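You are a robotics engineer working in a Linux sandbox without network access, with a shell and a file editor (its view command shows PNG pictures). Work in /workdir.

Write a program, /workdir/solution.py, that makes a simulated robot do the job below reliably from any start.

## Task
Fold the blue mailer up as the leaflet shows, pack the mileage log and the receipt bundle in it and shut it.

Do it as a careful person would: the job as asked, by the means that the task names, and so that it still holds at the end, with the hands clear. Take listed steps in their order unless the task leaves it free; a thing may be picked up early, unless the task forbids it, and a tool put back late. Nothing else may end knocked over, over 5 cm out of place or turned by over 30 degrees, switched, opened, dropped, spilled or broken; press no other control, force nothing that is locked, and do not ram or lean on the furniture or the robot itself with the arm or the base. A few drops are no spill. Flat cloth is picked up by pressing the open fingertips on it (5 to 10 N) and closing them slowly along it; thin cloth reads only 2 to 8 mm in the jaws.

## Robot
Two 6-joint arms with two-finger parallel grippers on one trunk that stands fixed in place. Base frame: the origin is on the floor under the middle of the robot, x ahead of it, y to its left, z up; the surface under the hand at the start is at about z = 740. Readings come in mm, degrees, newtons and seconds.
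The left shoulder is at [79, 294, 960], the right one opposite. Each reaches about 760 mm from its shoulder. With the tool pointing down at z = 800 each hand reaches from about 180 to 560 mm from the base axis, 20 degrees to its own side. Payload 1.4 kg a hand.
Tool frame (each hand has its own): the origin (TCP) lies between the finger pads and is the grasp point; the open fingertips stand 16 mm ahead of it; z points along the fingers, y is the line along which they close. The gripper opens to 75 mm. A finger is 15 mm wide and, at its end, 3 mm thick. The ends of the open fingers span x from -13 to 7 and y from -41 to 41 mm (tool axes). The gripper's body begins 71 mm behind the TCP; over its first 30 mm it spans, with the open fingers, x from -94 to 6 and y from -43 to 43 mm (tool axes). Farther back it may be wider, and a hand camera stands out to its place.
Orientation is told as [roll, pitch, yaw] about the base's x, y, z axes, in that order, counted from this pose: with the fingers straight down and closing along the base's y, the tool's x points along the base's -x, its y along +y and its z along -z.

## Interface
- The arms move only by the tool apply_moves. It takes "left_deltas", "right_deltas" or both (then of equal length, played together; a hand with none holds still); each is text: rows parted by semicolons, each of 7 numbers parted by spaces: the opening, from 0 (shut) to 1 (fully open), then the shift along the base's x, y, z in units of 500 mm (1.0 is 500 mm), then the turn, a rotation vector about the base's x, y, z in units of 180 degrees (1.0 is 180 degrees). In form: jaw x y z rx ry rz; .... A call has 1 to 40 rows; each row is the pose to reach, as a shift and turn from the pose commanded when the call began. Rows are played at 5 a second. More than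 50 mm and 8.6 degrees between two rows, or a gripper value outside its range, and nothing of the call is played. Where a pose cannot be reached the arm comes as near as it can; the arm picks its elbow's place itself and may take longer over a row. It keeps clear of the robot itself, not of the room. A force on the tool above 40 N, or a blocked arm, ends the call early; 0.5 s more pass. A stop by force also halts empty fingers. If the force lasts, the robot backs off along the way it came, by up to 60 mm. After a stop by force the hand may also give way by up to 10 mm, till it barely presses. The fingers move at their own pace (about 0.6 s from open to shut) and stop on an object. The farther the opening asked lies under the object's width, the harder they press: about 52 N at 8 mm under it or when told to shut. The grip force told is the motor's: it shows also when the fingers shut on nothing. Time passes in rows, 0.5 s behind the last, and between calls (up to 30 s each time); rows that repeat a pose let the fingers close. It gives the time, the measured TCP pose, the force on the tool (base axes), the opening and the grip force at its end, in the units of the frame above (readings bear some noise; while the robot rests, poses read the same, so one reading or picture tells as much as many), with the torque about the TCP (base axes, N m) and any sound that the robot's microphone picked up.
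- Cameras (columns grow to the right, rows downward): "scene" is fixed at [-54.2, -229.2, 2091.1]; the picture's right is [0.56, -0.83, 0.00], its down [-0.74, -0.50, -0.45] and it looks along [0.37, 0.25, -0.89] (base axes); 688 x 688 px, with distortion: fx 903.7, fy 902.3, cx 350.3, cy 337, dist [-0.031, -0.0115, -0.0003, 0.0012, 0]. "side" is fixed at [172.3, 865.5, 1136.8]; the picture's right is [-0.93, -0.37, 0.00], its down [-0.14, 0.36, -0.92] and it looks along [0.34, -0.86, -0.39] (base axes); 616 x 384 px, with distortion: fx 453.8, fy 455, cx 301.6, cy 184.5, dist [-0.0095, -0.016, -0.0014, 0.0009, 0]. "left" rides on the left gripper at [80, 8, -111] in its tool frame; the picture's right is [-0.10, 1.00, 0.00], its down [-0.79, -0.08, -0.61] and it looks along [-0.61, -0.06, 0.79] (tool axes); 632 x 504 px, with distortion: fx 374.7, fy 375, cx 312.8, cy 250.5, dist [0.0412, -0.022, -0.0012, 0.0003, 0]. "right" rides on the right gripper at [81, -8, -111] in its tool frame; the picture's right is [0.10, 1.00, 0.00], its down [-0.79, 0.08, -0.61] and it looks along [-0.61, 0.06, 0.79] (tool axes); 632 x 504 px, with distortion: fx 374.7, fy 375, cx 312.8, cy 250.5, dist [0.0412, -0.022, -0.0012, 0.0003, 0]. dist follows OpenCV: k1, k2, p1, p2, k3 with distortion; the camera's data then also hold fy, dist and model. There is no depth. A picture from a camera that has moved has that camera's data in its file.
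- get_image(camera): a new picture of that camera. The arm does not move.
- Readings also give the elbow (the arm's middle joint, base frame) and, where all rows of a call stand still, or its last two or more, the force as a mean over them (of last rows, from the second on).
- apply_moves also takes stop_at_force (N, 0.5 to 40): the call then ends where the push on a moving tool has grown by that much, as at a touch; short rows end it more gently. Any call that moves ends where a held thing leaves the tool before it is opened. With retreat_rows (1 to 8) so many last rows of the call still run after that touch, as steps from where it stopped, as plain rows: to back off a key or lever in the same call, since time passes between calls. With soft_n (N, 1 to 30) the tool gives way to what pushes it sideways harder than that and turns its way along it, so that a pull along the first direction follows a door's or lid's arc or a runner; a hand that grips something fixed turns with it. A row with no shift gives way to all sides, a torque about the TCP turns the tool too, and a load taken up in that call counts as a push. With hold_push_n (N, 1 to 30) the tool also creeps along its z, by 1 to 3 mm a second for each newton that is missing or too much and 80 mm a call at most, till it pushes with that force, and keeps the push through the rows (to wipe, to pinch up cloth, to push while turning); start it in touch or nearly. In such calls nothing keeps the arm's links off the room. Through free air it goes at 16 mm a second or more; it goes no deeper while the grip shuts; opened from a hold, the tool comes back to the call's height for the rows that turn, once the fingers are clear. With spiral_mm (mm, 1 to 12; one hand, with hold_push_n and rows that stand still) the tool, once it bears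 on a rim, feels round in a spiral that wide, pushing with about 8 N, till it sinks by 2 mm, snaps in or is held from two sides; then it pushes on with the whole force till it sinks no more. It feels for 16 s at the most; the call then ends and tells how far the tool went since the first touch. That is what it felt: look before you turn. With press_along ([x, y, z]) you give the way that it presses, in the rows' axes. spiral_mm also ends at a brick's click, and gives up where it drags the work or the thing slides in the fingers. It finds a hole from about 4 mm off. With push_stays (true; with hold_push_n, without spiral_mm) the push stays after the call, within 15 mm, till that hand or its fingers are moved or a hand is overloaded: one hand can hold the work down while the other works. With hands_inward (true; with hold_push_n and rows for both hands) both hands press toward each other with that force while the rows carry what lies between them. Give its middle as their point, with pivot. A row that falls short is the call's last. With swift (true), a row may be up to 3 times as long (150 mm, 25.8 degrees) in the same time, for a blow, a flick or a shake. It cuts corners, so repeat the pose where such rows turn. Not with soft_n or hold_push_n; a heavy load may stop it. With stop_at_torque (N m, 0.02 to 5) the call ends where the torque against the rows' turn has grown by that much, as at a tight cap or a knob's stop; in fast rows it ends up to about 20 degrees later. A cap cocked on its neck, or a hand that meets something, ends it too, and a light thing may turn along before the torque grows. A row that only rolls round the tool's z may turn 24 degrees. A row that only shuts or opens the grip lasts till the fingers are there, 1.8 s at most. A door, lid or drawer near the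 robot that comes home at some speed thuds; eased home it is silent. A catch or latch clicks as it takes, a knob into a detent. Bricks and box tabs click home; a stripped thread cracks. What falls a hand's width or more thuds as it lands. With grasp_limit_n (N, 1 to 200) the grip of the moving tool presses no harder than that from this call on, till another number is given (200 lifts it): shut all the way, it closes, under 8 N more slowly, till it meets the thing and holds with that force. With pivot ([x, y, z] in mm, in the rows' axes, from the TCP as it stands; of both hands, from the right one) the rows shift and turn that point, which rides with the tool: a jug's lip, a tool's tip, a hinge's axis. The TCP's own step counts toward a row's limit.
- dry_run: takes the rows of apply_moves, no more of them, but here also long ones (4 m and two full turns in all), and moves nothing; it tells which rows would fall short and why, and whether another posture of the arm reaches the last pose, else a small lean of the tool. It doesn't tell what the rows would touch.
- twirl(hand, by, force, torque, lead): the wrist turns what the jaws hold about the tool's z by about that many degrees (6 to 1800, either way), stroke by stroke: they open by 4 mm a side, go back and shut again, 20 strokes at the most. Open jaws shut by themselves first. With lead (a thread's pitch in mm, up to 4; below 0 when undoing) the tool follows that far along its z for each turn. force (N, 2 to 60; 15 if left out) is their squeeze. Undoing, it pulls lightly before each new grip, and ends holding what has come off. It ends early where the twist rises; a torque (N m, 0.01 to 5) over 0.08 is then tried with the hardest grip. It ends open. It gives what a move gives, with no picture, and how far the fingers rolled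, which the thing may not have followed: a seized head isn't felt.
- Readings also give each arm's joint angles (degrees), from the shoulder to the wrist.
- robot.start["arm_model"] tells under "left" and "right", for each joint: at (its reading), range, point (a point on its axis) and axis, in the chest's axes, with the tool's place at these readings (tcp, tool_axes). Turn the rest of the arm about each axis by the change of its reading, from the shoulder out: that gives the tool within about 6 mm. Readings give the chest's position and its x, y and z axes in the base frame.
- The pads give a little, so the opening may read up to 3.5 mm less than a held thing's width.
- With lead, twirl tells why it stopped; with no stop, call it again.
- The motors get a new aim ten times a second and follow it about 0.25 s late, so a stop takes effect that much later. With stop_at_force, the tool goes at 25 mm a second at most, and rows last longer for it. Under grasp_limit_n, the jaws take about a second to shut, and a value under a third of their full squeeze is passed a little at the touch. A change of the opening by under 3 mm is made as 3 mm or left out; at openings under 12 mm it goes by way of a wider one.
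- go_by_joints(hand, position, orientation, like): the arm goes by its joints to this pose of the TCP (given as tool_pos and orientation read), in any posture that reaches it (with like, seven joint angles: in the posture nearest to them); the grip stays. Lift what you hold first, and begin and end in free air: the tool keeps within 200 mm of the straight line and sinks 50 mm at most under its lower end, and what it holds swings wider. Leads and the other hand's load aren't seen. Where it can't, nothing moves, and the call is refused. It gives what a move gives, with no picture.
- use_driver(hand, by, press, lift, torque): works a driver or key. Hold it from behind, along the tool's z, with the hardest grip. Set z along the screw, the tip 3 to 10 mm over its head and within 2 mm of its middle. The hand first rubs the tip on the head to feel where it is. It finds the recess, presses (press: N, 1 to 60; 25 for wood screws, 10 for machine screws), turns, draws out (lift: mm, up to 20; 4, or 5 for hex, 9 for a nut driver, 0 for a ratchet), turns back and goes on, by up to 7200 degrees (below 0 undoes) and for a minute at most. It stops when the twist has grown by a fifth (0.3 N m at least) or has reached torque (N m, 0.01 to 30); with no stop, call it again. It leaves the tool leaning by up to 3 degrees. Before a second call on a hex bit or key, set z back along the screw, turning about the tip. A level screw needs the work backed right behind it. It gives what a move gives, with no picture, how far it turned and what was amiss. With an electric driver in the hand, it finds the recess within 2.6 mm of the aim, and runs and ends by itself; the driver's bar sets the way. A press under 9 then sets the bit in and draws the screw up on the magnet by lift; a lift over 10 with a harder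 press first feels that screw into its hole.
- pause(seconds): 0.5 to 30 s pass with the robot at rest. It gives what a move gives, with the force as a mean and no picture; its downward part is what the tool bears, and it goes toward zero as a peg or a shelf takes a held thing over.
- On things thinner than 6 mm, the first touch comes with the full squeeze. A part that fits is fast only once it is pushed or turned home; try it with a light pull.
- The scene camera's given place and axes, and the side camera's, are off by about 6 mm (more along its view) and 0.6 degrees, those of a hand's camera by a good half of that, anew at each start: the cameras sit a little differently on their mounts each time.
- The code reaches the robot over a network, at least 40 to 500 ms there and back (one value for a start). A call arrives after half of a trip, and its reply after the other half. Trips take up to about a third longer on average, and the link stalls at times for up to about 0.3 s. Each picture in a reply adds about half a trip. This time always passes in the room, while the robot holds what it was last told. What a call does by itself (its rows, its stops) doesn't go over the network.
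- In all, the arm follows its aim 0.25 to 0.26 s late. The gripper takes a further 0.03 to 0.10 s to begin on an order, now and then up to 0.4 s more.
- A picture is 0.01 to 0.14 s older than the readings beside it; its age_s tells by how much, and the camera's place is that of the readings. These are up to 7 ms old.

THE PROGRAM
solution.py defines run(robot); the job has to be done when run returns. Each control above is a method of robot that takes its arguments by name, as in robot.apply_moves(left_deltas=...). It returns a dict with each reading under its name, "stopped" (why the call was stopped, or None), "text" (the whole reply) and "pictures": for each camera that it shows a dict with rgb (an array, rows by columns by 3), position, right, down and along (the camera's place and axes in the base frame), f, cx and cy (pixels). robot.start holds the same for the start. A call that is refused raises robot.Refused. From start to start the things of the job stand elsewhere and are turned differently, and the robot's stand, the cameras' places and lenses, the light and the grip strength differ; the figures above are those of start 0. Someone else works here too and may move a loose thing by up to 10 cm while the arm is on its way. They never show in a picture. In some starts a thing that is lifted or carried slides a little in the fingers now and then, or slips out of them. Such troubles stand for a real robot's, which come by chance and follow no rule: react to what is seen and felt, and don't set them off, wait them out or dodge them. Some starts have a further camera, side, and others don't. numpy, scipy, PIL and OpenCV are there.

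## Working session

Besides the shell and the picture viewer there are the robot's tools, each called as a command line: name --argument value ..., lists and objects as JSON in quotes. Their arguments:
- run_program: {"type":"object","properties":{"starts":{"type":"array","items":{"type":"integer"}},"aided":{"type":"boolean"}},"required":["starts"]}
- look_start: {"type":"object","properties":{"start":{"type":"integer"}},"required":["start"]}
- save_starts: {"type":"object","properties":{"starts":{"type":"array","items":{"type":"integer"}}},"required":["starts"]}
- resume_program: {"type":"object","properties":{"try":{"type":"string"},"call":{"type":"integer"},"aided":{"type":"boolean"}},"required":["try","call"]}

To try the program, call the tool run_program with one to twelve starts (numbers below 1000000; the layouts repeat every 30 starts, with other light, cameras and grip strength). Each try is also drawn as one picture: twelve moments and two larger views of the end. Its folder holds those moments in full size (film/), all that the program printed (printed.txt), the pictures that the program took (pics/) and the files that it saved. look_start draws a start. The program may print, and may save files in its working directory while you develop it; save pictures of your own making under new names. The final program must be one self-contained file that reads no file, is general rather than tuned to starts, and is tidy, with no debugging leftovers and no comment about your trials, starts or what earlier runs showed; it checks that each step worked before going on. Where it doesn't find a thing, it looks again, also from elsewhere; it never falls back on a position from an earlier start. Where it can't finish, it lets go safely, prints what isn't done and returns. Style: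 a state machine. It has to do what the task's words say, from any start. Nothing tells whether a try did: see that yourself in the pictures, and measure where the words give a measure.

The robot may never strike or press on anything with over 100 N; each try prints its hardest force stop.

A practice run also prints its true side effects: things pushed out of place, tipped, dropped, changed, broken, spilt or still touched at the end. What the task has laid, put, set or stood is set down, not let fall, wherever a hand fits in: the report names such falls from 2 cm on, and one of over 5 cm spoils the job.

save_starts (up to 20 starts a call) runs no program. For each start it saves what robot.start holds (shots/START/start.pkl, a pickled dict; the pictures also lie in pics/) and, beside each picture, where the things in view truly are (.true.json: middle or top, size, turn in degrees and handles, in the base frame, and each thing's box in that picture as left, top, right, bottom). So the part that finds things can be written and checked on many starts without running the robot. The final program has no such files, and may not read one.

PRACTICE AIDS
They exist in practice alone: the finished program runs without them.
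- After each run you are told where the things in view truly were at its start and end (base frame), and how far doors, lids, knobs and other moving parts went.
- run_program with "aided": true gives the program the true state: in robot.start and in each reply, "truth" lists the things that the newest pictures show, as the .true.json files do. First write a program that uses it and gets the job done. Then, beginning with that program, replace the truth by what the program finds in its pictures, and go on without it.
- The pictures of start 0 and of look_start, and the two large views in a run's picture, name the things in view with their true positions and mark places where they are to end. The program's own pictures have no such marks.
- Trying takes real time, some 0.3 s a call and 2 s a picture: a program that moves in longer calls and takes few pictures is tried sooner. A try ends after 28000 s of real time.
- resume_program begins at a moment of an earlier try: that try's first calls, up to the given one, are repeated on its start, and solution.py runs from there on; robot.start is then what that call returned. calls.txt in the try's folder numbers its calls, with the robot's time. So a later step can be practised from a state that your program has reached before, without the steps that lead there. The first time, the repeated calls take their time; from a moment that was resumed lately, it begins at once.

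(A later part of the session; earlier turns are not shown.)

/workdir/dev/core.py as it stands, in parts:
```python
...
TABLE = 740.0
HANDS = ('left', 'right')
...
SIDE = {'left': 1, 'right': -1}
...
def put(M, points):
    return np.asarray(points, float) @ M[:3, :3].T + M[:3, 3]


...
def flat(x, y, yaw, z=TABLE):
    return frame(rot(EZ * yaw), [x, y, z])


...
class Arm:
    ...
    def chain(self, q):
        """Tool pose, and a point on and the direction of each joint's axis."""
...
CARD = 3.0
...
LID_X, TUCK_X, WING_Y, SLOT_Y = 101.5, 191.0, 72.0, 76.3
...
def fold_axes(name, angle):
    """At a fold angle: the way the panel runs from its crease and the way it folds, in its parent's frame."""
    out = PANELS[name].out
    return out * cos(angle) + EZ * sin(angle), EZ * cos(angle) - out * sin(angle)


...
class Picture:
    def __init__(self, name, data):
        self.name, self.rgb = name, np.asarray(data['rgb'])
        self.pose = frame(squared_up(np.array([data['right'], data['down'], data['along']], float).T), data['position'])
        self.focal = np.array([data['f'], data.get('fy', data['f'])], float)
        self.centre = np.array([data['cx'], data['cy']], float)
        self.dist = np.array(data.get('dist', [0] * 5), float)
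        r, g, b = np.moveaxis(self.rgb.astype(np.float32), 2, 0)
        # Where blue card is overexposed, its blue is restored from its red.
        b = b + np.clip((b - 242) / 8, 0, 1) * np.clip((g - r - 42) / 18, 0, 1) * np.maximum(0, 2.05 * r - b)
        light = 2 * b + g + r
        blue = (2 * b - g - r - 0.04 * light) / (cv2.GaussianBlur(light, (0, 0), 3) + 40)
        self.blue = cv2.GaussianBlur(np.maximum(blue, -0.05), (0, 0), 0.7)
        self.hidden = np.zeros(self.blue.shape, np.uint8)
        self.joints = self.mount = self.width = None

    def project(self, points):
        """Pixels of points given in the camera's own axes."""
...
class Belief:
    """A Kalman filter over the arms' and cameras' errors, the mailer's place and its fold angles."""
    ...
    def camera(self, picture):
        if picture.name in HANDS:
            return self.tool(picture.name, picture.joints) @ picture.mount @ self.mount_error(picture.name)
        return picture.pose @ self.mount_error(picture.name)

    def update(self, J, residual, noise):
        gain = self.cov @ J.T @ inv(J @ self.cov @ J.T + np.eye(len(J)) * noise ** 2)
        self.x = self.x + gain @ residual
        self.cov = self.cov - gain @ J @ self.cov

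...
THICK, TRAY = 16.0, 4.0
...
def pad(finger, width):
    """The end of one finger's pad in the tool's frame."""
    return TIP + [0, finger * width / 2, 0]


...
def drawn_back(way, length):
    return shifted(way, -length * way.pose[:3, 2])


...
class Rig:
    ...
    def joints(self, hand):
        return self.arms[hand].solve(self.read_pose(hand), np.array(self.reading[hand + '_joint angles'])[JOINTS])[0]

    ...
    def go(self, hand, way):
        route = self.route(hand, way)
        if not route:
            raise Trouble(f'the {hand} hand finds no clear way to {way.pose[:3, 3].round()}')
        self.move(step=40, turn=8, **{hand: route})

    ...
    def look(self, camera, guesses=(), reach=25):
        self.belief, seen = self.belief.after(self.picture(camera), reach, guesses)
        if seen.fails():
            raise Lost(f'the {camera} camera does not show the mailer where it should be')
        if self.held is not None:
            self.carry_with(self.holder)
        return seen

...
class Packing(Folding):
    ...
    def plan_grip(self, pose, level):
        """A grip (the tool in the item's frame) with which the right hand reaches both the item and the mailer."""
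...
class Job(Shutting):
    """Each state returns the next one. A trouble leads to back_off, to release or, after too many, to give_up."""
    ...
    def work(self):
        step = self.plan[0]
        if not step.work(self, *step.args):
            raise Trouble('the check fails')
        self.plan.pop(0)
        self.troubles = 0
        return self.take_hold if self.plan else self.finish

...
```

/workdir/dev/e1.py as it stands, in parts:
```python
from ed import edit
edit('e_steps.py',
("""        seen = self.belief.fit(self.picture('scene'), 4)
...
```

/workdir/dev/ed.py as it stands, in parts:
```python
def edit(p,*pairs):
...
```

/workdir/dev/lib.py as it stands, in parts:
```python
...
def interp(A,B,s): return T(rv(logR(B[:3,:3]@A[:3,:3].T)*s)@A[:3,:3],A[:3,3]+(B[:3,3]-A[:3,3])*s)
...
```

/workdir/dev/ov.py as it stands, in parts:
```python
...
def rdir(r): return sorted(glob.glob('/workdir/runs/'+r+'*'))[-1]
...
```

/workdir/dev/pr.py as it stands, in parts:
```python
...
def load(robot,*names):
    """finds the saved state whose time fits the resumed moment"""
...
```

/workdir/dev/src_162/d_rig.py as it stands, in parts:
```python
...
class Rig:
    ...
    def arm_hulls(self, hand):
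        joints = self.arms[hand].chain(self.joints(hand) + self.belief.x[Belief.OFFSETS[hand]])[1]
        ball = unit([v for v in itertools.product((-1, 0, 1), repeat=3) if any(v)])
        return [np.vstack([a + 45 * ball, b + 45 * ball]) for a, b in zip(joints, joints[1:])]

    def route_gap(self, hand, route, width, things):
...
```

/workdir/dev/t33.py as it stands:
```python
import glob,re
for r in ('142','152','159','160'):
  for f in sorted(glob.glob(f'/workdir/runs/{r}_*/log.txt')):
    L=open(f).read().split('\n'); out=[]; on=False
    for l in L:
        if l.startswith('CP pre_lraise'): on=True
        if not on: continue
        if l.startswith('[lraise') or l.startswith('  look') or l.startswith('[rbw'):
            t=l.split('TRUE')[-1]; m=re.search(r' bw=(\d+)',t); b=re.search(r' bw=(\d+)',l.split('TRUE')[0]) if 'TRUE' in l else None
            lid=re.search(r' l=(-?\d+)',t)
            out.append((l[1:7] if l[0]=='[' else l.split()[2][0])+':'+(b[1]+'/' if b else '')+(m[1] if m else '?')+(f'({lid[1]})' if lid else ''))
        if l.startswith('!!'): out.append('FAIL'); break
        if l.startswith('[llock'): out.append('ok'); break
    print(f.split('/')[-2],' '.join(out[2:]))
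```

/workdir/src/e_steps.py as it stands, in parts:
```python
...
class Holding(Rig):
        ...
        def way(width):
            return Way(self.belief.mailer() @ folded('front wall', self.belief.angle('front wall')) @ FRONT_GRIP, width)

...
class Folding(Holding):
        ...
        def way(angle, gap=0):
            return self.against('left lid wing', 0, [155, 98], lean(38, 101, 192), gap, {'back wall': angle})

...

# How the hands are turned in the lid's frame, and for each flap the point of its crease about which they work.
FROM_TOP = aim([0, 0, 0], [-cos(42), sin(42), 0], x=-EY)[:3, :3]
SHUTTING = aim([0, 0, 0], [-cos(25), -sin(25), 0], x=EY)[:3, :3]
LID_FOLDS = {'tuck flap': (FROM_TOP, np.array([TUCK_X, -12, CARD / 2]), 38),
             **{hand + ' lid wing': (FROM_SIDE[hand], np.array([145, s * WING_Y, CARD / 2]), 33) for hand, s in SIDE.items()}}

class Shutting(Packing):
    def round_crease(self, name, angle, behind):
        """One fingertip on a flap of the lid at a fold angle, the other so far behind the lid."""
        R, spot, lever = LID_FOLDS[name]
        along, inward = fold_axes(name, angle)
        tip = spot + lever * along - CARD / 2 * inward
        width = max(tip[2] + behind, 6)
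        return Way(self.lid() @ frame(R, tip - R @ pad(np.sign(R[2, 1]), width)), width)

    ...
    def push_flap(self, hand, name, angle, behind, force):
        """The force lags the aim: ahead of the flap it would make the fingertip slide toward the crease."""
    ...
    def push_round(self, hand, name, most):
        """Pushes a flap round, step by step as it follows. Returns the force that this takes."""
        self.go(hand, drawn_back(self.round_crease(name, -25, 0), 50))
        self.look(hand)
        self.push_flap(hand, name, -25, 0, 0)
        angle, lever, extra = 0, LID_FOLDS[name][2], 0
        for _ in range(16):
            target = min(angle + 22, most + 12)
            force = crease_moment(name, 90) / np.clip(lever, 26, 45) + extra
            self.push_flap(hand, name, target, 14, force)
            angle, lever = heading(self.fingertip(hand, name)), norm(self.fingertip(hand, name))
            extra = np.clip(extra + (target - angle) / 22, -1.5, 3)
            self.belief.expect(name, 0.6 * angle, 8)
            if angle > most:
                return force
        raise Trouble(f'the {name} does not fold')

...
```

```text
truly, at the end (base frame, mm): blue mailer middle [343.0, 133.0, 742.0], turned -89.0 degrees; mileage log middle [355.0, 134.0, 751.0], turned -86.0 degrees; blue mailer inside top [347.0, 133.0, 743.0], turned -89.0 degrees; receipt bundle middle [240.0, -140.0, 752.0], turned -123.0 degrees; blue mailer left lid wing middle [391.0, 226.0, 841.0], turned to -0.9 degrees (shut 90.0, open 0.0); blue mailer left wall top middle [341.0, 213.0, 796.0], turned to 93.8 degrees (shut 90.0, open 0.0); blue mailer left outer wall middle [341.0, 217.0, 769.0], turned to 89.5 degrees (shut 90.0, open 0.0); blue mailer left inner wall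 middle [341.0, 209.0, 769.0], turned to 85.5 degrees (shut 90.0, open 0.0); blue mailer tuck flap middle [396.0, 134.0, 910.0], turned to -0.1 degrees (shut 90.0, open 0.0); records tray middle [307.0, -185.0, 745.0], turned -123.0 degrees; blue mailer lid middle [393.0, 134.0, 841.0], turned to -1.5 degrees (shut 90.0, open 0.0); blue mailer front wall middle [296.0, 132.0, 769.0], turned to 89.1 degrees (shut 90.0, open 0.0); blue mailer back wall middle [390.0, 134.0, 769.0], turned to 89.0 degrees (shut 90.0, open 0.0); blue mailer right wall top middle [345.0, 53.0, 796.0], turned to 94.8 degrees (shut 90.0, open 0.0); blue mailer right lid wing middle [395.0, 43.0, 841.0], turned to -0.0 degrees (shut 90.0, open 0.0); mailer leaflet middle [643.0, 269.0, 873.0], turned -73.0 degrees
truly, parts that move: blue mailer back wall turns from 90 (shut) to 0 (open) degrees: -0 at the start, -0.7 to 153.8 on the way, 89 at the end; blue mailer left back ear turns from 90 (shut) to 0 (open) degrees: 0 at the start, -59.1 to 153.7 on the way, 89.4 at the end; blue mailer lid turns from 90 (shut) to 0 (open) degrees: -0 at the start, -4.2 to 0.7 on the way, -1.5 at the end; blue mailer left lid wing turns from 90 (shut) to 0 (open) degrees: 0 at the start, -0.9 to 1.5 on the way, -0.9 at the end; blue mailer left outer wall turns from 90 (shut) to 0 (open) degrees: -0 at the start, -3.2 to 90.5 on the way, 89.5 at the end; blue mailer left wall top turns from 90 (shut) to 0 (open) degrees: -0 at the start, -0.3 to 99.2 on the way, 93.8 at the end; blue mailer right back ear turns from 90 (shut) to 0 (open) degrees: 0 at the start, -59.1 to 153 on the way, 89.4 at the end; blue mailer left inner wall turns from 90 (shut) to 0 (open) degrees: -0 at the start, -0 to 107 on the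 way, 85.5 at the end
```

```bash
cd /workdir; for s in 83 89; do echo == $s; sed -n '/^CP pre_tuck/,$p' runs/162_start$s/log.txt | grep 'flap tf\|look\|!!' | head -22 | sed 's/^  look \([0-9]*\) \([a-z]*\) \([0-9/]*\) at.*\( tf=[0-9]*\).*TRUE.*\( tf=[0-9]*\).*/look \1 \3\4\5/; s/ at \[.*//' | cut -c1-100; done; for s in 68 74 91; do echo == $s; grep -v '^  look\|^CP\|^\[\|^  flat\|^  seat\|^  flap\|^  watch\|^The mailer is' runs/162_start$s/log.txt | grep -v "heard: click'\]" | cut -c1-170 | head -24; done
```

```text
== 83
  look 69 right 35/40
  flap tf aim -25 F 0.0 got -25 lever 40 w 6.1 Fm [ 0.1 -0.8  0.7]
  flap tf aim 22 F 4.6 got 14 lever 34 w 28.2 Fm [-0.3  0.9 -6.4]
  flap tf aim 36 F 5.4 got 19 lever 34 w 35.8 Fm [  2.6   3.3 -10.3]
  flap tf aim 41 F 6.2 got 27 lever 34 w 38.4 Fm [ 3.3 -1.4 -7.4]
  flap tf aim 49 F 6.9 got 55 lever 39 w 43.5 Fm [ 2.4 -0.6 -2.9]
  flap tf aim 77 F 5.9 got 100 lever 55 w 52.5 Fm [ 0.5  0.3 -1.1]
look 70 53/57 tf=44 tf=44
look 71 57/60 tf=44 tf=44
  flap tf aim -25 F 0.0 got -24 lever 39 w 6.1 Fm [-0.9 -1.4  1.3]
  flap tf aim 22 F 4.6 got 61 lever 58 w 28.5 Fm [ 0.7  1.2 -2.8]
  flap tf aim 83 F 2.4 got 93 lever 45 w 53.4 Fm [-1.   1.  -0.1]
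look 72 70/71 tf=43 tf=44
look 73 61/61 tf=43 tf=44
  flap tf aim -25 F 0.0 got -24 lever 40 w 6.4 Fm [-0.1 -0.7  0.2]
  flap tf aim 22 F 4.6 got 61 lever 58 w 28.5 Fm [-0.6 -1.8  1.3]
  flap tf aim 83 F 2.4 got 93 lever 45 w 53.1 Fm [ 0.7 -2.6  2.4]
  flap tf aim 112 F 2.4 got 129 lever 49 w 53.1 Fm [ 0.8 -1.5  0.7]
look 74 60/60 tf=43 tf=44
!! tuck work work>work call 294 snap 75
look 79 63/65 tf=44 tf=44
  flap tf aim -25 F 0.0 got -25 lever 40 w 5.4 Fm [ 0.4 -2.2  1.9]
== 89
  look 75 right 39/40
  flap tf aim -25 F 0.0 got -26 lever 39 w 5.4 Fm [-0.1 -0.3  1.6]
  flap tf aim 22 F 4.6 got 15 lever 34 w 28.2 Fm [-1.5 -4.2 -1.3]
  flap tf aim 37 F 5.5 got 20 lever 34 w 36.8 Fm [ 2.3  1.6 -7. ]
  flap tf aim 42 F 6.2 got 26 lever 34 w 39.0 Fm [ 2.9  0.5 -7.5]
  flap tf aim 48 F 7.0 got 42 lever 35 w 41.6 Fm [ 3.5 -0.4 -5.6]
  flap tf aim 64 F 7.1 got 65 lever 37 w 48.6 Fm [ 4.5 -0.5 -5.2]
  flap tf aim 82 F 6.7 got 100 lever 55 w 51.8 Fm [ 1.5  0.8 -0.9]
look 76 74/75 tf=53 tf=53
look 78 92/94 tf=53 tf=53
look 79 65/67 tf=53 tf=53
look 80 76/87 tf=50 tf=53
  look 81 left 62/62
  look 82 left 92/94
look 84 99/100 tf=52 tf=53
look 85 122/139 tf=54 tf=53
look 86 74/82 tf=57 tf=53
== 68
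   >> 63.3 ['stopped in row 2 (left hand): the force on the tool passed its limit at 40 N (the readings are from after the stop); the commanded pose is now the mea']
!! rears work work>work call 159 snap 38
Trouble in trying to turn in the right ears: the check fails
  item 53 scene mileage [-13.3   6.6   0. ]  in box 
  item 54 scene receipt [12.5 -4.4  0. ]  in box 
  item 55 scene mileage [-13.3   6.6   0. ]  in box 
  item 56 right mileage [-14.8   1.5   0. ]  in box 
  item 59 right mileage [-13.4   6.5  -0.3]  in box [-8.  -0.1 77. ]
  held 59 mileage moved [-6.  0.  0.] truth in new frame [-13.4   8.5  -5.3] 
  item 60 right mileage [-14.    7.7   0. ]  in box [11.9  3.2 11. ]
  item 62 scene receipt [12.5 -4.4  0. ]  in box 
  item 63 right receipt [10.5  1.6  0. ]  in box 
  item 66 right receipt [ 5.  -6.1  1.8]  in box [-2.2 12.  81. ]
  held 66 receipt moved [2. 0. 0.] truth in new frame [ 5.  -6.1 -3.2] 
  item 67 right receipt [-9.8  2.6  0. ]  in box [ 7.9  3.1 27. ]
== 74
   >> 449.8 ['stopped in row 4 (right hand): LEFT']
  item 48 scene mileage [-1.7  2.8  0. ]  in box 
  item 49 scene receipt [ 0.4 -2.5  0. ]  in box 
  item 50 scene mileage [-1.7  2.8  0. ]  in box 
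  item 51 right mileage [-9.7 -1.2  0. ]  in box 
  item 54 right mileage [1.4 0.6 0.6]  in box [-7.   1.2 81. ]
  held 54 mileage moved [6. 0. 0.] truth in new frame [ 1.4  0.6 -4.4] 
  item 55 right mileage [ 1.9  0.7 -0. ]  in box [11.  -1.4 11. ]
  item 57 scene receipt [ 1.1 -3.3  0. ]  in box 
  item 58 right receipt [ 9.1 -3.3  0. ]  in box 
  item 61 right receipt [-1.5  0.2 -0.6]  in box [-5.9  3.2 80. ]
  held 61 receipt moved [-2.  0.  0.] truth in new frame [ 1.5 -0.2 -5.6] 
  item 62 right receipt [-1.  -2.6 -0. ]  in box [ 5.1  1.8 27. ]
!! rwing take_hold take_hold>hold_lid>pinch_lid>look>look call 245 snap 66
Trouble in trying to fold the right wing: the scene camera does not show the mailer where it should be
!! rwing take_hold take_hold>hold_lid>pinch_lid>look>look call 261 snap 74
Trouble in trying to fold the right wing: the scene camera does not show the mailer where it should be
!! rwing take_hold take_hold>hold_lid>pinch_lid>look>look call 277 snap 82
Trouble in trying to fold the right wing: the scene camera does not show the mailer where it should be
!! rwing take_hold take_hold>hold_lid>pinch_lid>look>look call 293 snap 90
Trouble in trying to fold the right wing: the scene camera does not show the mailer where it should be
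!! rwing take_hold take_hold>hold_lid>pinch_lid>look>look call 309 snap 98
Trouble in trying to fold the right wing: the scene camera does not show the mailer where it should be
Not done: fold the right wing, fold the tuck flap, fold the left wing, shut the lid
== 91
!! bw take_hold take_hold>hold_base>pinch_base>move>move>order_for call 33 snap 12
Trouble in trying to fold up the back wall: the right hand cannot reach [288.  22. 946.]
   >> 209.9 ['stopped in row 2 (left hand): LEFT']
   >> 565.2 ['stopped in row 1 (left hand): the force on the tool passed its limit at 40 N (the readings are from after the stop); the commanded pose is now the mea']
  item 59 scene mileage [-2.8 -1.8  0. ]  in box 
  item 60 scene receipt None  in box 
  item 61 right receipt [11.3  6.5  0. ]  in box 
  item 62 scene mileage None  in box 
  item 63 right mileage [ 9.2 -1.8  0. ]  in box 
  item 64 right mileage [ 5.3 -1.1  0. ]  in box 
  item 67 right mileage [-1.9  0.2 -1. ]  in box [-8.9  3.3 78. ]
  held 67 mileage moved [-6.  0.  0.] truth in new frame [-1.9  2.2 -6. ] 
  item 68 right mileage [-5.   2.2  0. ]  in box [12.   0.8 11. ]
  item 70 scene receipt None  in box 
  item 71 right receipt None  in box 
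  item 72 right receipt None  in box 
  item 73 right receipt [-20.7  -9.3   0. ]  in box 
!! bundle work work>work>pack>pick>plan_grip call 280 snap 74
Trouble in trying to pack the receipt bundle: the item is out of reach
  item 78 scene receipt None  in box 
  item 79 right receipt [-13.3 -10.2   0. ]  in box 
!! bundle work work>work>pack>pick>plan_grip call 294 snap 80
Trouble in trying to pack the receipt bundle: the item is out of reach
  item 84 scene receipt None  in box 
```

```bash
cd /workdir/dev; python3 - <<'E'
from ed import edit
edit('e_steps.py',
("""# How the hands are turned in the lid's frame, and for each flap the point of its crease about which they work.
""","""# For each flap of the lid: how the hand is turned in the lid's frame, the point of the crease about which it works,
# and how far from that it pushes while the crease is still stiff and once it has given way.
"""),
("np.array([TUCK_X, -12, CARD / 2]), 38)","np.array([TUCK_X, -12, CARD / 2]), (37, 29))"),
("np.array([145, s * WING_Y, CARD / 2]), 33) for hand, s in SIDE.items()}}","np.array([145, s * WING_Y, CARD / 2]), (33, 33))\n                for hand, s in SIDE.items()}}"),
("""        R, spot, lever = LID_FOLDS[name]
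        along, inward = fold_axes(name, angle)
        tip = spot + lever * along""","""        R, spot, levers = LID_FOLDS[name]
        along, inward = fold_axes(name, angle)
        tip = spot + np.interp(angle, [40, 75], levers) * along"""),
(("        self.go(hand, drawn_back(self.round_crease(name, -25, 0), 50))","            force = crease_moment"),
"""        self.go(hand, drawn_back(self.round_crease(name, -25, 0), 50))
        self.look(hand)
        angle, lever, extra = self.belief.angle(name), LID_FOLDS[name][2][0], 0
        self.push_flap(hand, name, -25, 0, 0)
        if angle > 15:
            self.push_flap(hand, name, angle, 14, 0)
            extra = -1.5
        for _ in range(20):
            target = min(angle + 22, most + 12)
"""))
E
python3 mk.py; cat > exp.py <<'E'
from pr import *
def run(robot):
    g=load(robot,'162_'); g.until='tuck'; g.run(g.work)
E
grep -h '^CP pre_tuck ' ../runs/162_start{68,83,84,85,86}/log.txt; python3 ov.py 162_start74:64 65 66
```

```text
CP pre_tuck call 280 t 609.7
CP pre_tuck call 263 t 580.2
CP pre_tuck call 331 t 761.1
CP pre_tuck call 272 t 610.4
CP pre_tuck call 310 t 736.6
```

View /workdir/pics/v.png

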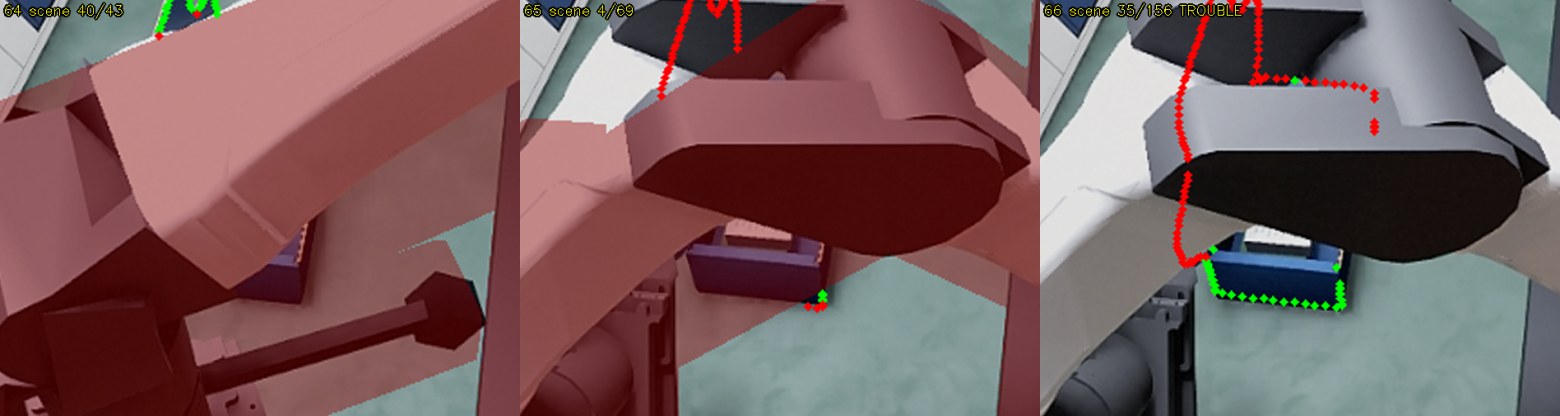

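```bash
cd /workdir/dev; cat > t35.py <<'E'
from ov import *
ims=[]
for r,n in (('162_start74',65),('162_start74',64),('162_start83',68)):
    run=rdir(r); p,pic,b=load(run,n)
    g=Job.__new__(Job); g.arms=b.arms; g.belief=b; g.reading=p['read']
    im=np.ascontiguousarray(pic.rgb[...,::-1]); back=inv(b.camera(pic))
    for hand in HANDS:
        J=g.arms[hand].chain(g.joints(hand)+b.x[Belief.OFFSETS[hand]])[1]
        for i,j in enumerate(put(back,J)):
            u=pic.project(j).astype(int); cv2.putText(im,str(i),tuple(u),0,.7,(0,255,255),2)
            for rad,c in ((45,(0,0,255)),(90,(0,255,0))): cv2.circle(im,tuple(u),int(rad*pic.focal[0]/j[2]),c,1)
    print(p['cam'],p['position'],im.shape); ims.append(cv2.resize(im,(520,int(520*im.shape[0]/im.shape[1]))))
h=max(i.shape[0] for i in ims); cv2.imwrite('/workdir/pics/v.png',np.hstack([np.pad(i,((0,h-i.shape[0]),(0,0),(0,0))) for i in ims]))
E
python3 t35.py
```

```text
scene [ 193.4  621.3 1481.8] (688, 688, 3)
scene [ 193.4  621.3 1481.8] (688, 688, 3)
scene [ 154.5 -116.5 1731. ] (688, 688, 3)
```

View /workdir/pics/v.png

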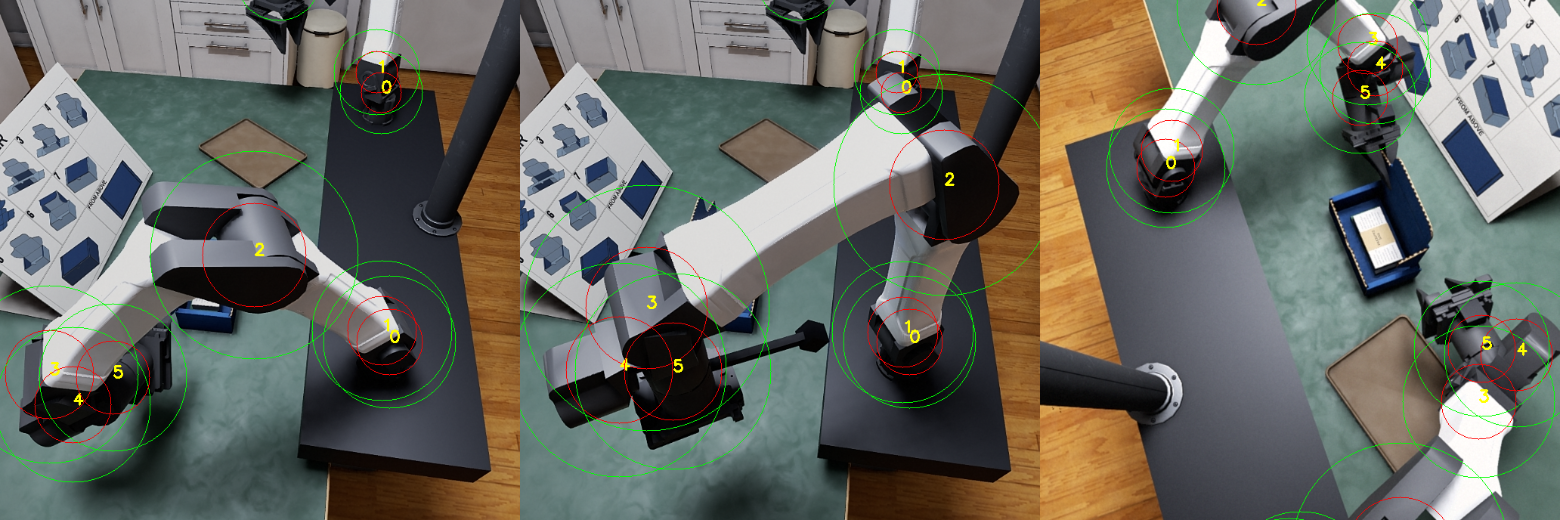

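resume_program --try "162_start83" --call 263 --aided true

```text
start 83: the program ran to its end; ended at 606 s after 14 calls; force stops 0; side effects: records box lid is still touched; records box left dust is still touched; picture: runs/163_start83/film.png
truly, at the start (base frame, mm): blue mailer middle [269.0, 270.0, 741.0], turned -63.0 degrees; mileage log middle [300.0, -77.0, 752.0], turned 20.0 degrees; blue mailer inside top [273.0, 272.0, 743.0], turned -63.0 degrees; receipt bundle middle [327.0, -173.0, 752.0], turned 11.0 degrees; records tray middle [314.0, -125.0, 745.0], turned 16.0 degrees; blue mailer back wall middle [335.0, 304.0, 741.0], turned to -0.0 degrees (shut 90.0, open 0.0); blue mailer right inner wall middle [349.0, 117.0, 741.0], turned to -0.0 degrees (shut 90.0, open 0.0); blue mailer right front ear middle [251.0, 148.0, 741.0], turned to -0.0 degrees (shut 90.0, open 0.0); blue mailer front wall middle [204.0, 236.0, 741.0], turned to 0.0 degrees (shut 90.0, open 0.0); blue mailer right wall top middle [335.0, 144.0, 741.0], turned to -0.0 degrees (shut 90.0, open 0.0); blue mailer right back ear middle [380.0, 215.0, 741.0], turned to 0.0 degrees (shut 90.0, open 0.0); blue mailer right outer wall middle [321.0, 171.0, 741.0], turned to -0.0 degrees (shut 90.0, open 0.0); blue mailer left back ear middle [287.0, 392.0, 741.0], turned to 0.0 degrees (shut 90.0, open 0.0); blue mailer left outer wall middle [218.0, 368.0, 741.0], turned to -0.0 degrees (shut 90.0, open 0.0); blue mailer lid middle [399.0, 337.0, 741.0], turned to -0.0 degrees (shut 90.0, open 0.0); blue mailer left front ear middle [159.0, 325.0, 741.0], turned to -0.0 degrees (shut 90.0, open 0.0)
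truly, at the end (base frame, mm): blue mailer middle [358.0, 136.0, 741.0], turned -89.0 degrees; mileage log middle [365.0, 134.0, 751.0], turned 92.0 degrees; blue mailer inside top [362.0, 136.0, 743.0], turned -89.0 degrees; receipt bundle middle [365.0, 134.0, 767.0], turned 91.0 degrees; blue mailer left lid wing middle [404.0, 229.0, 841.0], turned to 1.0 degrees (shut 90.0, open 0.0); blue mailer lid middle [405.0, 137.0, 841.0], turned to -0.4 degrees (shut 90.0, open 0.0); blue mailer left wall top middle [357.0, 217.0, 796.0], turned to 94.8 degrees (shut 90.0, open 0.0); blue mailer left back ear middle [384.0, 217.0, 768.0], turned to 89.4 degrees (shut 90.0, open 0.0); blue mailer tuck flap middle [385.0, 137.0, 899.0], turned to 58.1 degrees (shut 90.0, open 0.0); blue mailer left inner wall middle [357.0, 213.0, 769.0], turned to 84.4 degrees (shut 90.0, open 0.0); blue mailer left outer wall middle [357.0, 220.0, 769.0], turned to 89.5 degrees (shut 90.0, open 0.0); blue mailer back wall middle [405.0, 137.0, 769.0], turned to 89.8 degrees (shut 90.0, open 0.0); blue mailer left front ear middle [330.0, 216.0, 768.0], turned to 89.4 degrees (shut 90.0, open 0.0); blue mailer right lid wing middle [387.0, 64.0, 842.0], turned to 87.0 degrees (shut 90.0, open 0.0); blue mailer front wall middle [311.0, 136.0, 769.0], turned to 89.5 degrees (shut 90.0, open 0.0); blue mailer right wall top middle [359.0, 56.0, 796.0], turned to 94.8 degrees (shut 90.0, open 0.0)
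truly, parts that move: blue mailer back wall turns from 90 (shut) to 0 (open) degrees: -0 at the start, -0.5 to 155 on the way, 89.8 at the end; blue mailer right inner wall turns from 90 (shut) to 0 (open) degrees: -0 at the start, -0.1 to 109.6 on the way, 84.4 at the end; blue mailer right front ear turns from 90 (shut) to 0 (open) degrees: -0 at the start, -0 to 153.4 on the way, 89.4 at the end; blue mailer front wall turns from 90 (shut) to 0 (open) degrees: 0 at the start, 0 to 102 on the way, 89.5 at the end; blue mailer right wall top turns from 90 (shut) to 0 (open) degrees: -0 at the start, -0 to 99 on the way, 94.8 at the end; blue mailer right back ear turns from 90 (shut) to 0 (open) degrees: 0 at the start, -59.6 to 155.5 on the way, 89.4 at the end; blue mailer right outer wall turns from 90 (shut) to 0 (open) degrees: -0 at the start, -1.2 to 90.1 on the way, 89.5 at the end; blue mailer left back ear turns from 90 (shut) to 0 (open) degrees: 0 at the start, -59.6 to 151.2 on the way, 89.4 at the end
```

```bash
cd /workdir; cat > tk <<'E'
#!/bin/bash
for r in "$@"; do for d in /workdir/runs/$r*; do echo == $(basename $d); sed -n '/^CP pre_tuck/,/^\[tuck/p' $d/log.txt | grep 'flap tf\|look\|!!\|Error' | head -${N:-22} | sed 's/^  look \([0-9]*\) \([a-z]*\) \([0-9/]*\) at.*\( tf=[0-9]*\).*TRUE.*\( tf=[0-9]*\).*/\nlook \4\5\n/; s/^  look.*//; s/ w .*//; s/  flap tf aim //; s/ F / /; s/ got />/; s/ lever /@/' | tr '\n' '|' | sed 's/|*look/\n  look/g'; echo; done; done
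E
chmod +x tk; ./tk 163
```

```text
== 163_start83
|-25 0.0>-25@40|22 4.7>15@34|37 5.5>19@34|41 6.3>26@34|48 7.0>44@34|66 7.1>68@34|82 7.1>88@33
  look  tf=58 tf=58||
```

```bash
cd /workdir/dev; python3 - <<'E'
from ed import edit
edit('d_rig.py',
("""        return [np.vstack([a + 45 * ball, b + 45 * ball]) for a, b in zip(joints, joints[1:])]
""","""        balls = [joint + radius * ball for joint, radius in zip(joints, (45, 45, 50, 45, 45, 45))]
        return [np.vstack(pair) for pair in zip(balls, balls[1:])] + [0.85 * joints[2] + 0.15 * joints[3] + 85 * ball]
"""))
E
python3 mk.py; cat > t36.py <<'E'
from dv import *
import json
d,_,T=pickle.load(open('/workdir/runs/162_start91/state_pre_bundle.pkl','rb'))
g=Job.__new__(Job); g.__dict__.update(d); g.slide=lambda *a:None
seen=set()
for n in range(120,150):
    T=json.load(open(glob.glob(f'/workdir/shots/{n}/pics/*scene.true.json')[0]))
    T=T if isinstance(T,list) else T.get('things',T)
    for t in T:
        if t['name'] in('mileage log','receipt bundle'):
            o=''
            for dx,dy in ((0,0),(-18,0),(18,0),(0,-18),(0,18)):
                try: g.plan_grip(flat(t['centre'][0]+dx,t['centre'][1]+dy,t['yaw'],TABLE+TRAY),0 if t['name'][0]=='m' else THICK); o+='.'
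                except Trouble: o+='X'
            if 'X' in o: print(n%30,t['name'],t['centre'],t['yaw'],o)
E
timeout 560 python3 t36.py
```

```text
1 receipt bundle [266.0, -159.0, 752.0] -128.0 .X...
9 mileage log [305.0, -260.0, 752.0] -172.0 .X...
9 receipt bundle [298.0, -160.0, 752.0] 179.0 .X...
23 mileage log [300.0, -77.0, 752.0] 20.0 .X...
```

resume_program --try "162_start85" --call 272 --aided true

```text
start 85: the program ran to its end; ended at 638 s after 14 calls; force stops 0; side effects: records box lid is still touched; records box left dust is still touched; picture: runs/164_start85/film.png
truly, at the start (base frame, mm): blue mailer middle [244.0, 129.0, 741.0], turned -89.0 degrees; mileage log middle [391.0, -274.0, 752.0], turned 5.0 degrees; blue mailer inside top [248.0, 129.0, 743.0], turned -89.0 degrees; receipt bundle middle [393.0, -374.0, 752.0], turned -4.0 degrees; blue mailer right back ear middle [318.0, 30.0, 741.0], turned to 0.0 degrees (shut 90.0, open 0.0); blue mailer right outer wall middle [246.0, 18.0, 741.0], turned to -0.0 degrees (shut 90.0, open 0.0); blue mailer right wall top middle [247.0, -13.0, 741.0], turned to -0.0 degrees (shut 90.0, open 0.0); blue mailer back wall middle [318.0, 130.0, 741.0], turned to -0.0 degrees (shut 90.0, open 0.0); blue mailer right inner wall middle [247.0, -43.0, 741.0], turned to -0.0 degrees (shut 90.0, open 0.0); blue mailer right lid wing middle [392.0, 40.0, 741.0], turned to 0.0 degrees (shut 90.0, open 0.0); blue mailer front wall middle [171.0, 127.0, 741.0], turned to 0.0 degrees (shut 90.0, open 0.0); blue mailer lid middle [391.0, 131.0, 741.0], turned to -0.0 degrees (shut 90.0, open 0.0); blue mailer left back ear middle [315.0, 230.0, 741.0], turned to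 0.0 degrees (shut 90.0, open 0.0); blue mailer left outer wall middle [242.0, 240.0, 741.0], turned to -0.0 degrees (shut 90.0, open 0.0); blue mailer tuck flap middle [459.0, 133.0, 741.0], turned to -0.0 degrees (shut 90.0, open 0.0); blue mailer left lid wing middle [389.0, 223.0, 741.0], turned to 0.0 degrees (shut 90.0, open 0.0)
truly, at the end (base frame, mm): blue mailer middle [357.0, 136.0, 742.0], turned -90.0 degrees; mileage log middle [367.0, 134.0, 751.0], turned 93.0 degrees; blue mailer inside top [361.0, 136.0, 743.0], turned -90.0 degrees; receipt bundle middle [366.0, 137.0, 767.0], turned 92.0 degrees; blue mailer left lid wing middle [403.0, 228.0, 841.0], turned to 0.9 degrees (shut 90.0, open 0.0); blue mailer lid middle [404.0, 137.0, 841.0], turned to -0.2 degrees (shut 90.0, open 0.0); blue mailer left wall top middle [356.0, 217.0, 796.0], turned to 94.8 degrees (shut 90.0, open 0.0); blue mailer left back ear middle [383.0, 217.0, 768.0], turned to 89.4 degrees (shut 90.0, open 0.0); blue mailer tuck flap middle [383.0, 136.0, 899.0], turned to 59.1 degrees (shut 90.0, open 0.0); blue mailer left inner wall middle [356.0, 213.0, 769.0], turned to 84.4 degrees (shut 90.0, open 0.0); blue mailer left outer wall middle [356.0, 220.0, 769.0], turned to 89.5 degrees (shut 90.0, open 0.0); blue mailer back wall middle [403.0, 137.0, 769.0], turned to 89.9 degrees (shut 90.0, open 0.0); blue mailer left front ear middle [330.0, 216.0, 768.0], turned to 89.4 degrees (shut 90.0, open 0.0); blue mailer right lid wing middle [384.0, 65.0, 841.0], turned to 90.4 degrees (shut 90.0, open 0.0); blue mailer front wall middle [310.0, 136.0, 769.0], turned to 89.5 degrees (shut 90.0, open 0.0); blue mailer right wall top middle [357.0, 56.0, 796.0], turned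 to 94.8 degrees (shut 90.0, open 0.0)
truly, parts that move: blue mailer right back ear turns from 90 (shut) to 0 (open) degrees: 0 at the start, -60.1 to 155.3 on the way, 89.4 at the end; blue mailer right outer wall turns from 90 (shut) to 0 (open) degrees: -0 at the start, -1.9 to 90.1 on the way, 89.5 at the end; blue mailer right wall top turns from 90 (shut) to 0 (open) degrees: -0 at the start, -0 to 98.7 on the way, 94.8 at the end; blue mailer back wall turns from 90 (shut) to 0 (open) degrees: -0 at the start, -0.4 to 154.1 on the way, 89.9 at the end; blue mailer right inner wall turns from 90 (shut) to 0 (open) degrees: -0 at the start, -0.3 to 110.8 on the way, 84.4 at the end; blue mailer right lid wing turns from 90 (shut) to 0 (open) degrees: 0 at the start, -0.1 to 156 on the way, 90.4 at the end; blue mailer front wall turns from 90 (shut) to 0 (open) degrees: 0 at the start, 0 to 101.5 on the way, 89.5 at the end; blue mailer lid turns from 90 (shut) to 0 (open) degrees: -0 at the start, -4.6 to 0.9 on the way, -0.2 at the end
```

resume_program --try "162_start86" --call 310 --aided true

```text
start 86: the program ran to its end; ended at 767 s after 14 calls; force stops 0; side effects: records box lid is still touched; records box left dust is still touched; picture: runs/165_start86/film.png
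truly, at the start (base frame, mm): blue mailer middle [305.0, 40.0, 741.0], turned -84.0 degrees; mileage log middle [389.0, -369.0, 752.0], turned -180.0 degrees; blue mailer inside top [309.0, 41.0, 743.0], turned -84.0 degrees; receipt bundle middle [396.0, -269.0, 752.0], turned 171.0 degrees; blue mailer front wall middle [232.0, 32.0, 741.0], turned to 0.0 degrees (shut 90.0, open 0.0); blue mailer left front ear middle [222.0, 132.0, 741.0], turned to -0.0 degrees (shut 90.0, open 0.0); blue mailer left outer wall middle [293.0, 150.0, 741.0], turned to -0.0 degrees (shut 90.0, open 0.0); blue mailer back wall middle [379.0, 48.0, 741.0], turned to -0.0 degrees (shut 90.0, open 0.0); blue mailer right front ear middle [244.0, -67.0, 741.0], turned to -0.0 degrees (shut 90.0, open 0.0); blue mailer left wall top middle [290.0, 181.0, 741.0], turned to -0.0 degrees (shut 90.0, open 0.0); blue mailer right outer wall middle [317.0, -70.0, 741.0], turned to -0.0 degrees (shut 90.0, open 0.0); blue mailer left back ear middle [366.0, 147.0, 741.0], turned to 0.0 degrees (shut 90.0, open 0.0); blue mailer right back ear middle [388.0, -51.0, 741.0], turned to 0.0 degrees (shut 90.0, open 0.0); blue mailer left inner wall middle [286.0, 211.0, 741.0], turned to -0.0 degrees (shut 90.0, open 0.0); blue mailer right wall top middle [320.0, -101.0, 741.0], turned to -0.0 degrees (shut 90.0, open 0.0); blue mailer lid middle [450.0, 56.0, 741.0], turned to -0.0 degrees (shut 90.0, open 0.0)
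truly, at the end (base frame, mm): blue mailer middle [354.0, 136.0, 742.0], turned -88.0 degrees; mileage log middle [365.0, 134.0, 751.0], turned -87.0 degrees; blue mailer inside top [358.0, 137.0, 743.0], turned -88.0 degrees; receipt bundle middle [358.0, 136.0, 767.0], turned -85.0 degrees; blue mailer left lid wing middle [397.0, 229.0, 841.0], turned to 0.3 degrees (shut 90.0, open 0.0); blue mailer lid middle [400.0, 138.0, 841.0], turned to 0.4 degrees (shut 90.0, open 0.0); blue mailer left wall top middle [352.0, 217.0, 796.0], turned to 94.7 degrees (shut 90.0, open 0.0); blue mailer left back ear middle [378.0, 217.0, 767.0], turned to 89.4 degrees (shut 90.0, open 0.0); blue mailer tuck flap middle [380.0, 137.0, 899.0], turned to 57.2 degrees (shut 90.0, open 0.0); blue mailer left inner wall middle [352.0, 213.0, 769.0], turned to 84.5 degrees (shut 90.0, open 0.0); blue mailer left outer wall middle [352.0, 220.0, 769.0], turned to 89.5 degrees (shut 90.0, open 0.0); blue mailer back wall middle [401.0, 138.0, 769.0], turned to 90.1 degrees (shut 90.0, open 0.0); blue mailer left front ear middle [325.0, 216.0, 768.0], turned to 89.4 degrees (shut 90.0, open 0.0); blue mailer right lid wing middle [383.0, 65.0, 841.0], turned to 90.3 degrees (shut 90.0, open 0.0); blue mailer front wall middle [308.0, 135.0, 769.0], turned to 89.5 degrees (shut 90.0, open 0.0); blue mailer right wall top middle [357.0, 56.0, 796.0], turned to 94.8 degrees (shut 90.0, open 0.0)
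truly, parts that move: blue mailer front wall turns from 90 (shut) to 0 (open) degrees: 0 at the start, -1.3 to 105 on the way, 89.5 at the end; blue mailer left front ear turns from 90 (shut) to 0 (open) degrees: -0 at the start, -0 to 160 on the way, 89.4 at the end; blue mailer left outer wall turns from 90 (shut) to 0 (open) degrees: -0 at the start, -3 to 90.5 on the way, 89.5 at the end; blue mailer back wall turns from 90 (shut) to 0 (open) degrees: -0 at the start, -0.7 to 153 on the way, 90.1 at the end; blue mailer right front ear turns from 90 (shut) to 0 (open) degrees: -0 at the start, -0 to 156.9 on the way, 89.4 at the end; blue mailer left wall top turns from 90 (shut) to 0 (open) degrees: -0 at the start, -0.2 to 99.1 on the way, 94.7 at the end; blue mailer right outer wall turns from 90 (shut) to 0 (open) degrees: -0 at the start, -1.3 to 90.4 on the way, 89.5 at the end; blue mailer left back ear turns from 90 (shut) to 0 (open) degrees: 0 at the start, -57 to 155.6 on the way, 89.4 at the end
```

```bash
cd /workdir; ./tk 164 165; N=9 ./tk 162_start68 162_start72 162_start90; for s in 84 86; do echo == $s; sed '/^CP pre_tuck/q' runs/162_start$s/log.txt | grep '^!!\|^Trouble'; done; python3 dev/t33.py | tail -12
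```

```text
== 164_start85
|-25 0.0>-24@38|22 4.7>15@35|37 5.3>19@35|41 6.1>25@35|47 6.9>45@35|67 7.0>69@33|82 7.2>87@31
  look  tf=59 tf=59||
== 165_start86
|-25 0.0>-26@37|22 4.7>15@33|37 5.6>20@33|42 6.4>25@33|47 7.2>37@34|59 7.5>64@33|82 7.3>85@31
  look  tf=58 tf=57||
== 162_start68
|-25 0.0>-25@40|22 4.6>16@34|38 5.4>20@34|42 6.2>30@34|52 6.7>51@34|73 6.8>85@39
  look  tf=54 tf=54||
== 162_start72
|-25 0.0>-24@39|22 4.6>11@34|33 5.6>17@35|39 6.3>33@34|55 6.6>60@42|82 5.5>87@40
  look  tf=56 tf=57||
== 162_start90
|-25 0.0>-25@39|22 4.6>15@34|37 5.5>21@34|43 6.2>35@34|57 6.5>67@41|82 5.2>86@41
  look  tf=54 tf=54||
== 84
!! bw take_hold take_hold>hold_base>pinch_base>pinch call 37 snap 12
Trouble in trying to fold up the back wall: the right fingers have shut on nothing
!! bw take_hold take_hold>hold_base>take_by_slot call 72 snap 19
Trouble in trying to fold up the back wall: the fingertips do not find the slot
== 86
!! rears work work>work call 157 snap 38
Trouble in trying to turn in the right ears: the check fails
!! log work work>work>pack>pick>grasp call 233 snap 57
Trouble in trying to pack the mileage log: the fingers do not have the mileage log
160_start160 l:80/80 lraise:80 l:91/90(1) ok
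160_start67 l:78/78 lraise:78 l:92/91(1) ok
160_start68 l:79/79 lraise:79 l:91/91 ok
160_start72 l:79/80 lraise:80 l:93/93(1) FAIL
160_start74 
160_start79 l:79/79 lraise:79 l:92/91 ok
160_start80 l:79/80 lraise:80 l:92/92(1) ok
160_start81 l:79/78 lraise:78 l:93/92(1) ok
160_start82 l:78/77 lraise:77 l:90/90(1) ok
160_start83 l:79/79 lraise:79 l:94/93(2) FAIL
160_start84 l:81/80 lraise:80 l:94/93(2) FAIL
160_start85 l:77/77 lraise:77 l:89/88 ok
```

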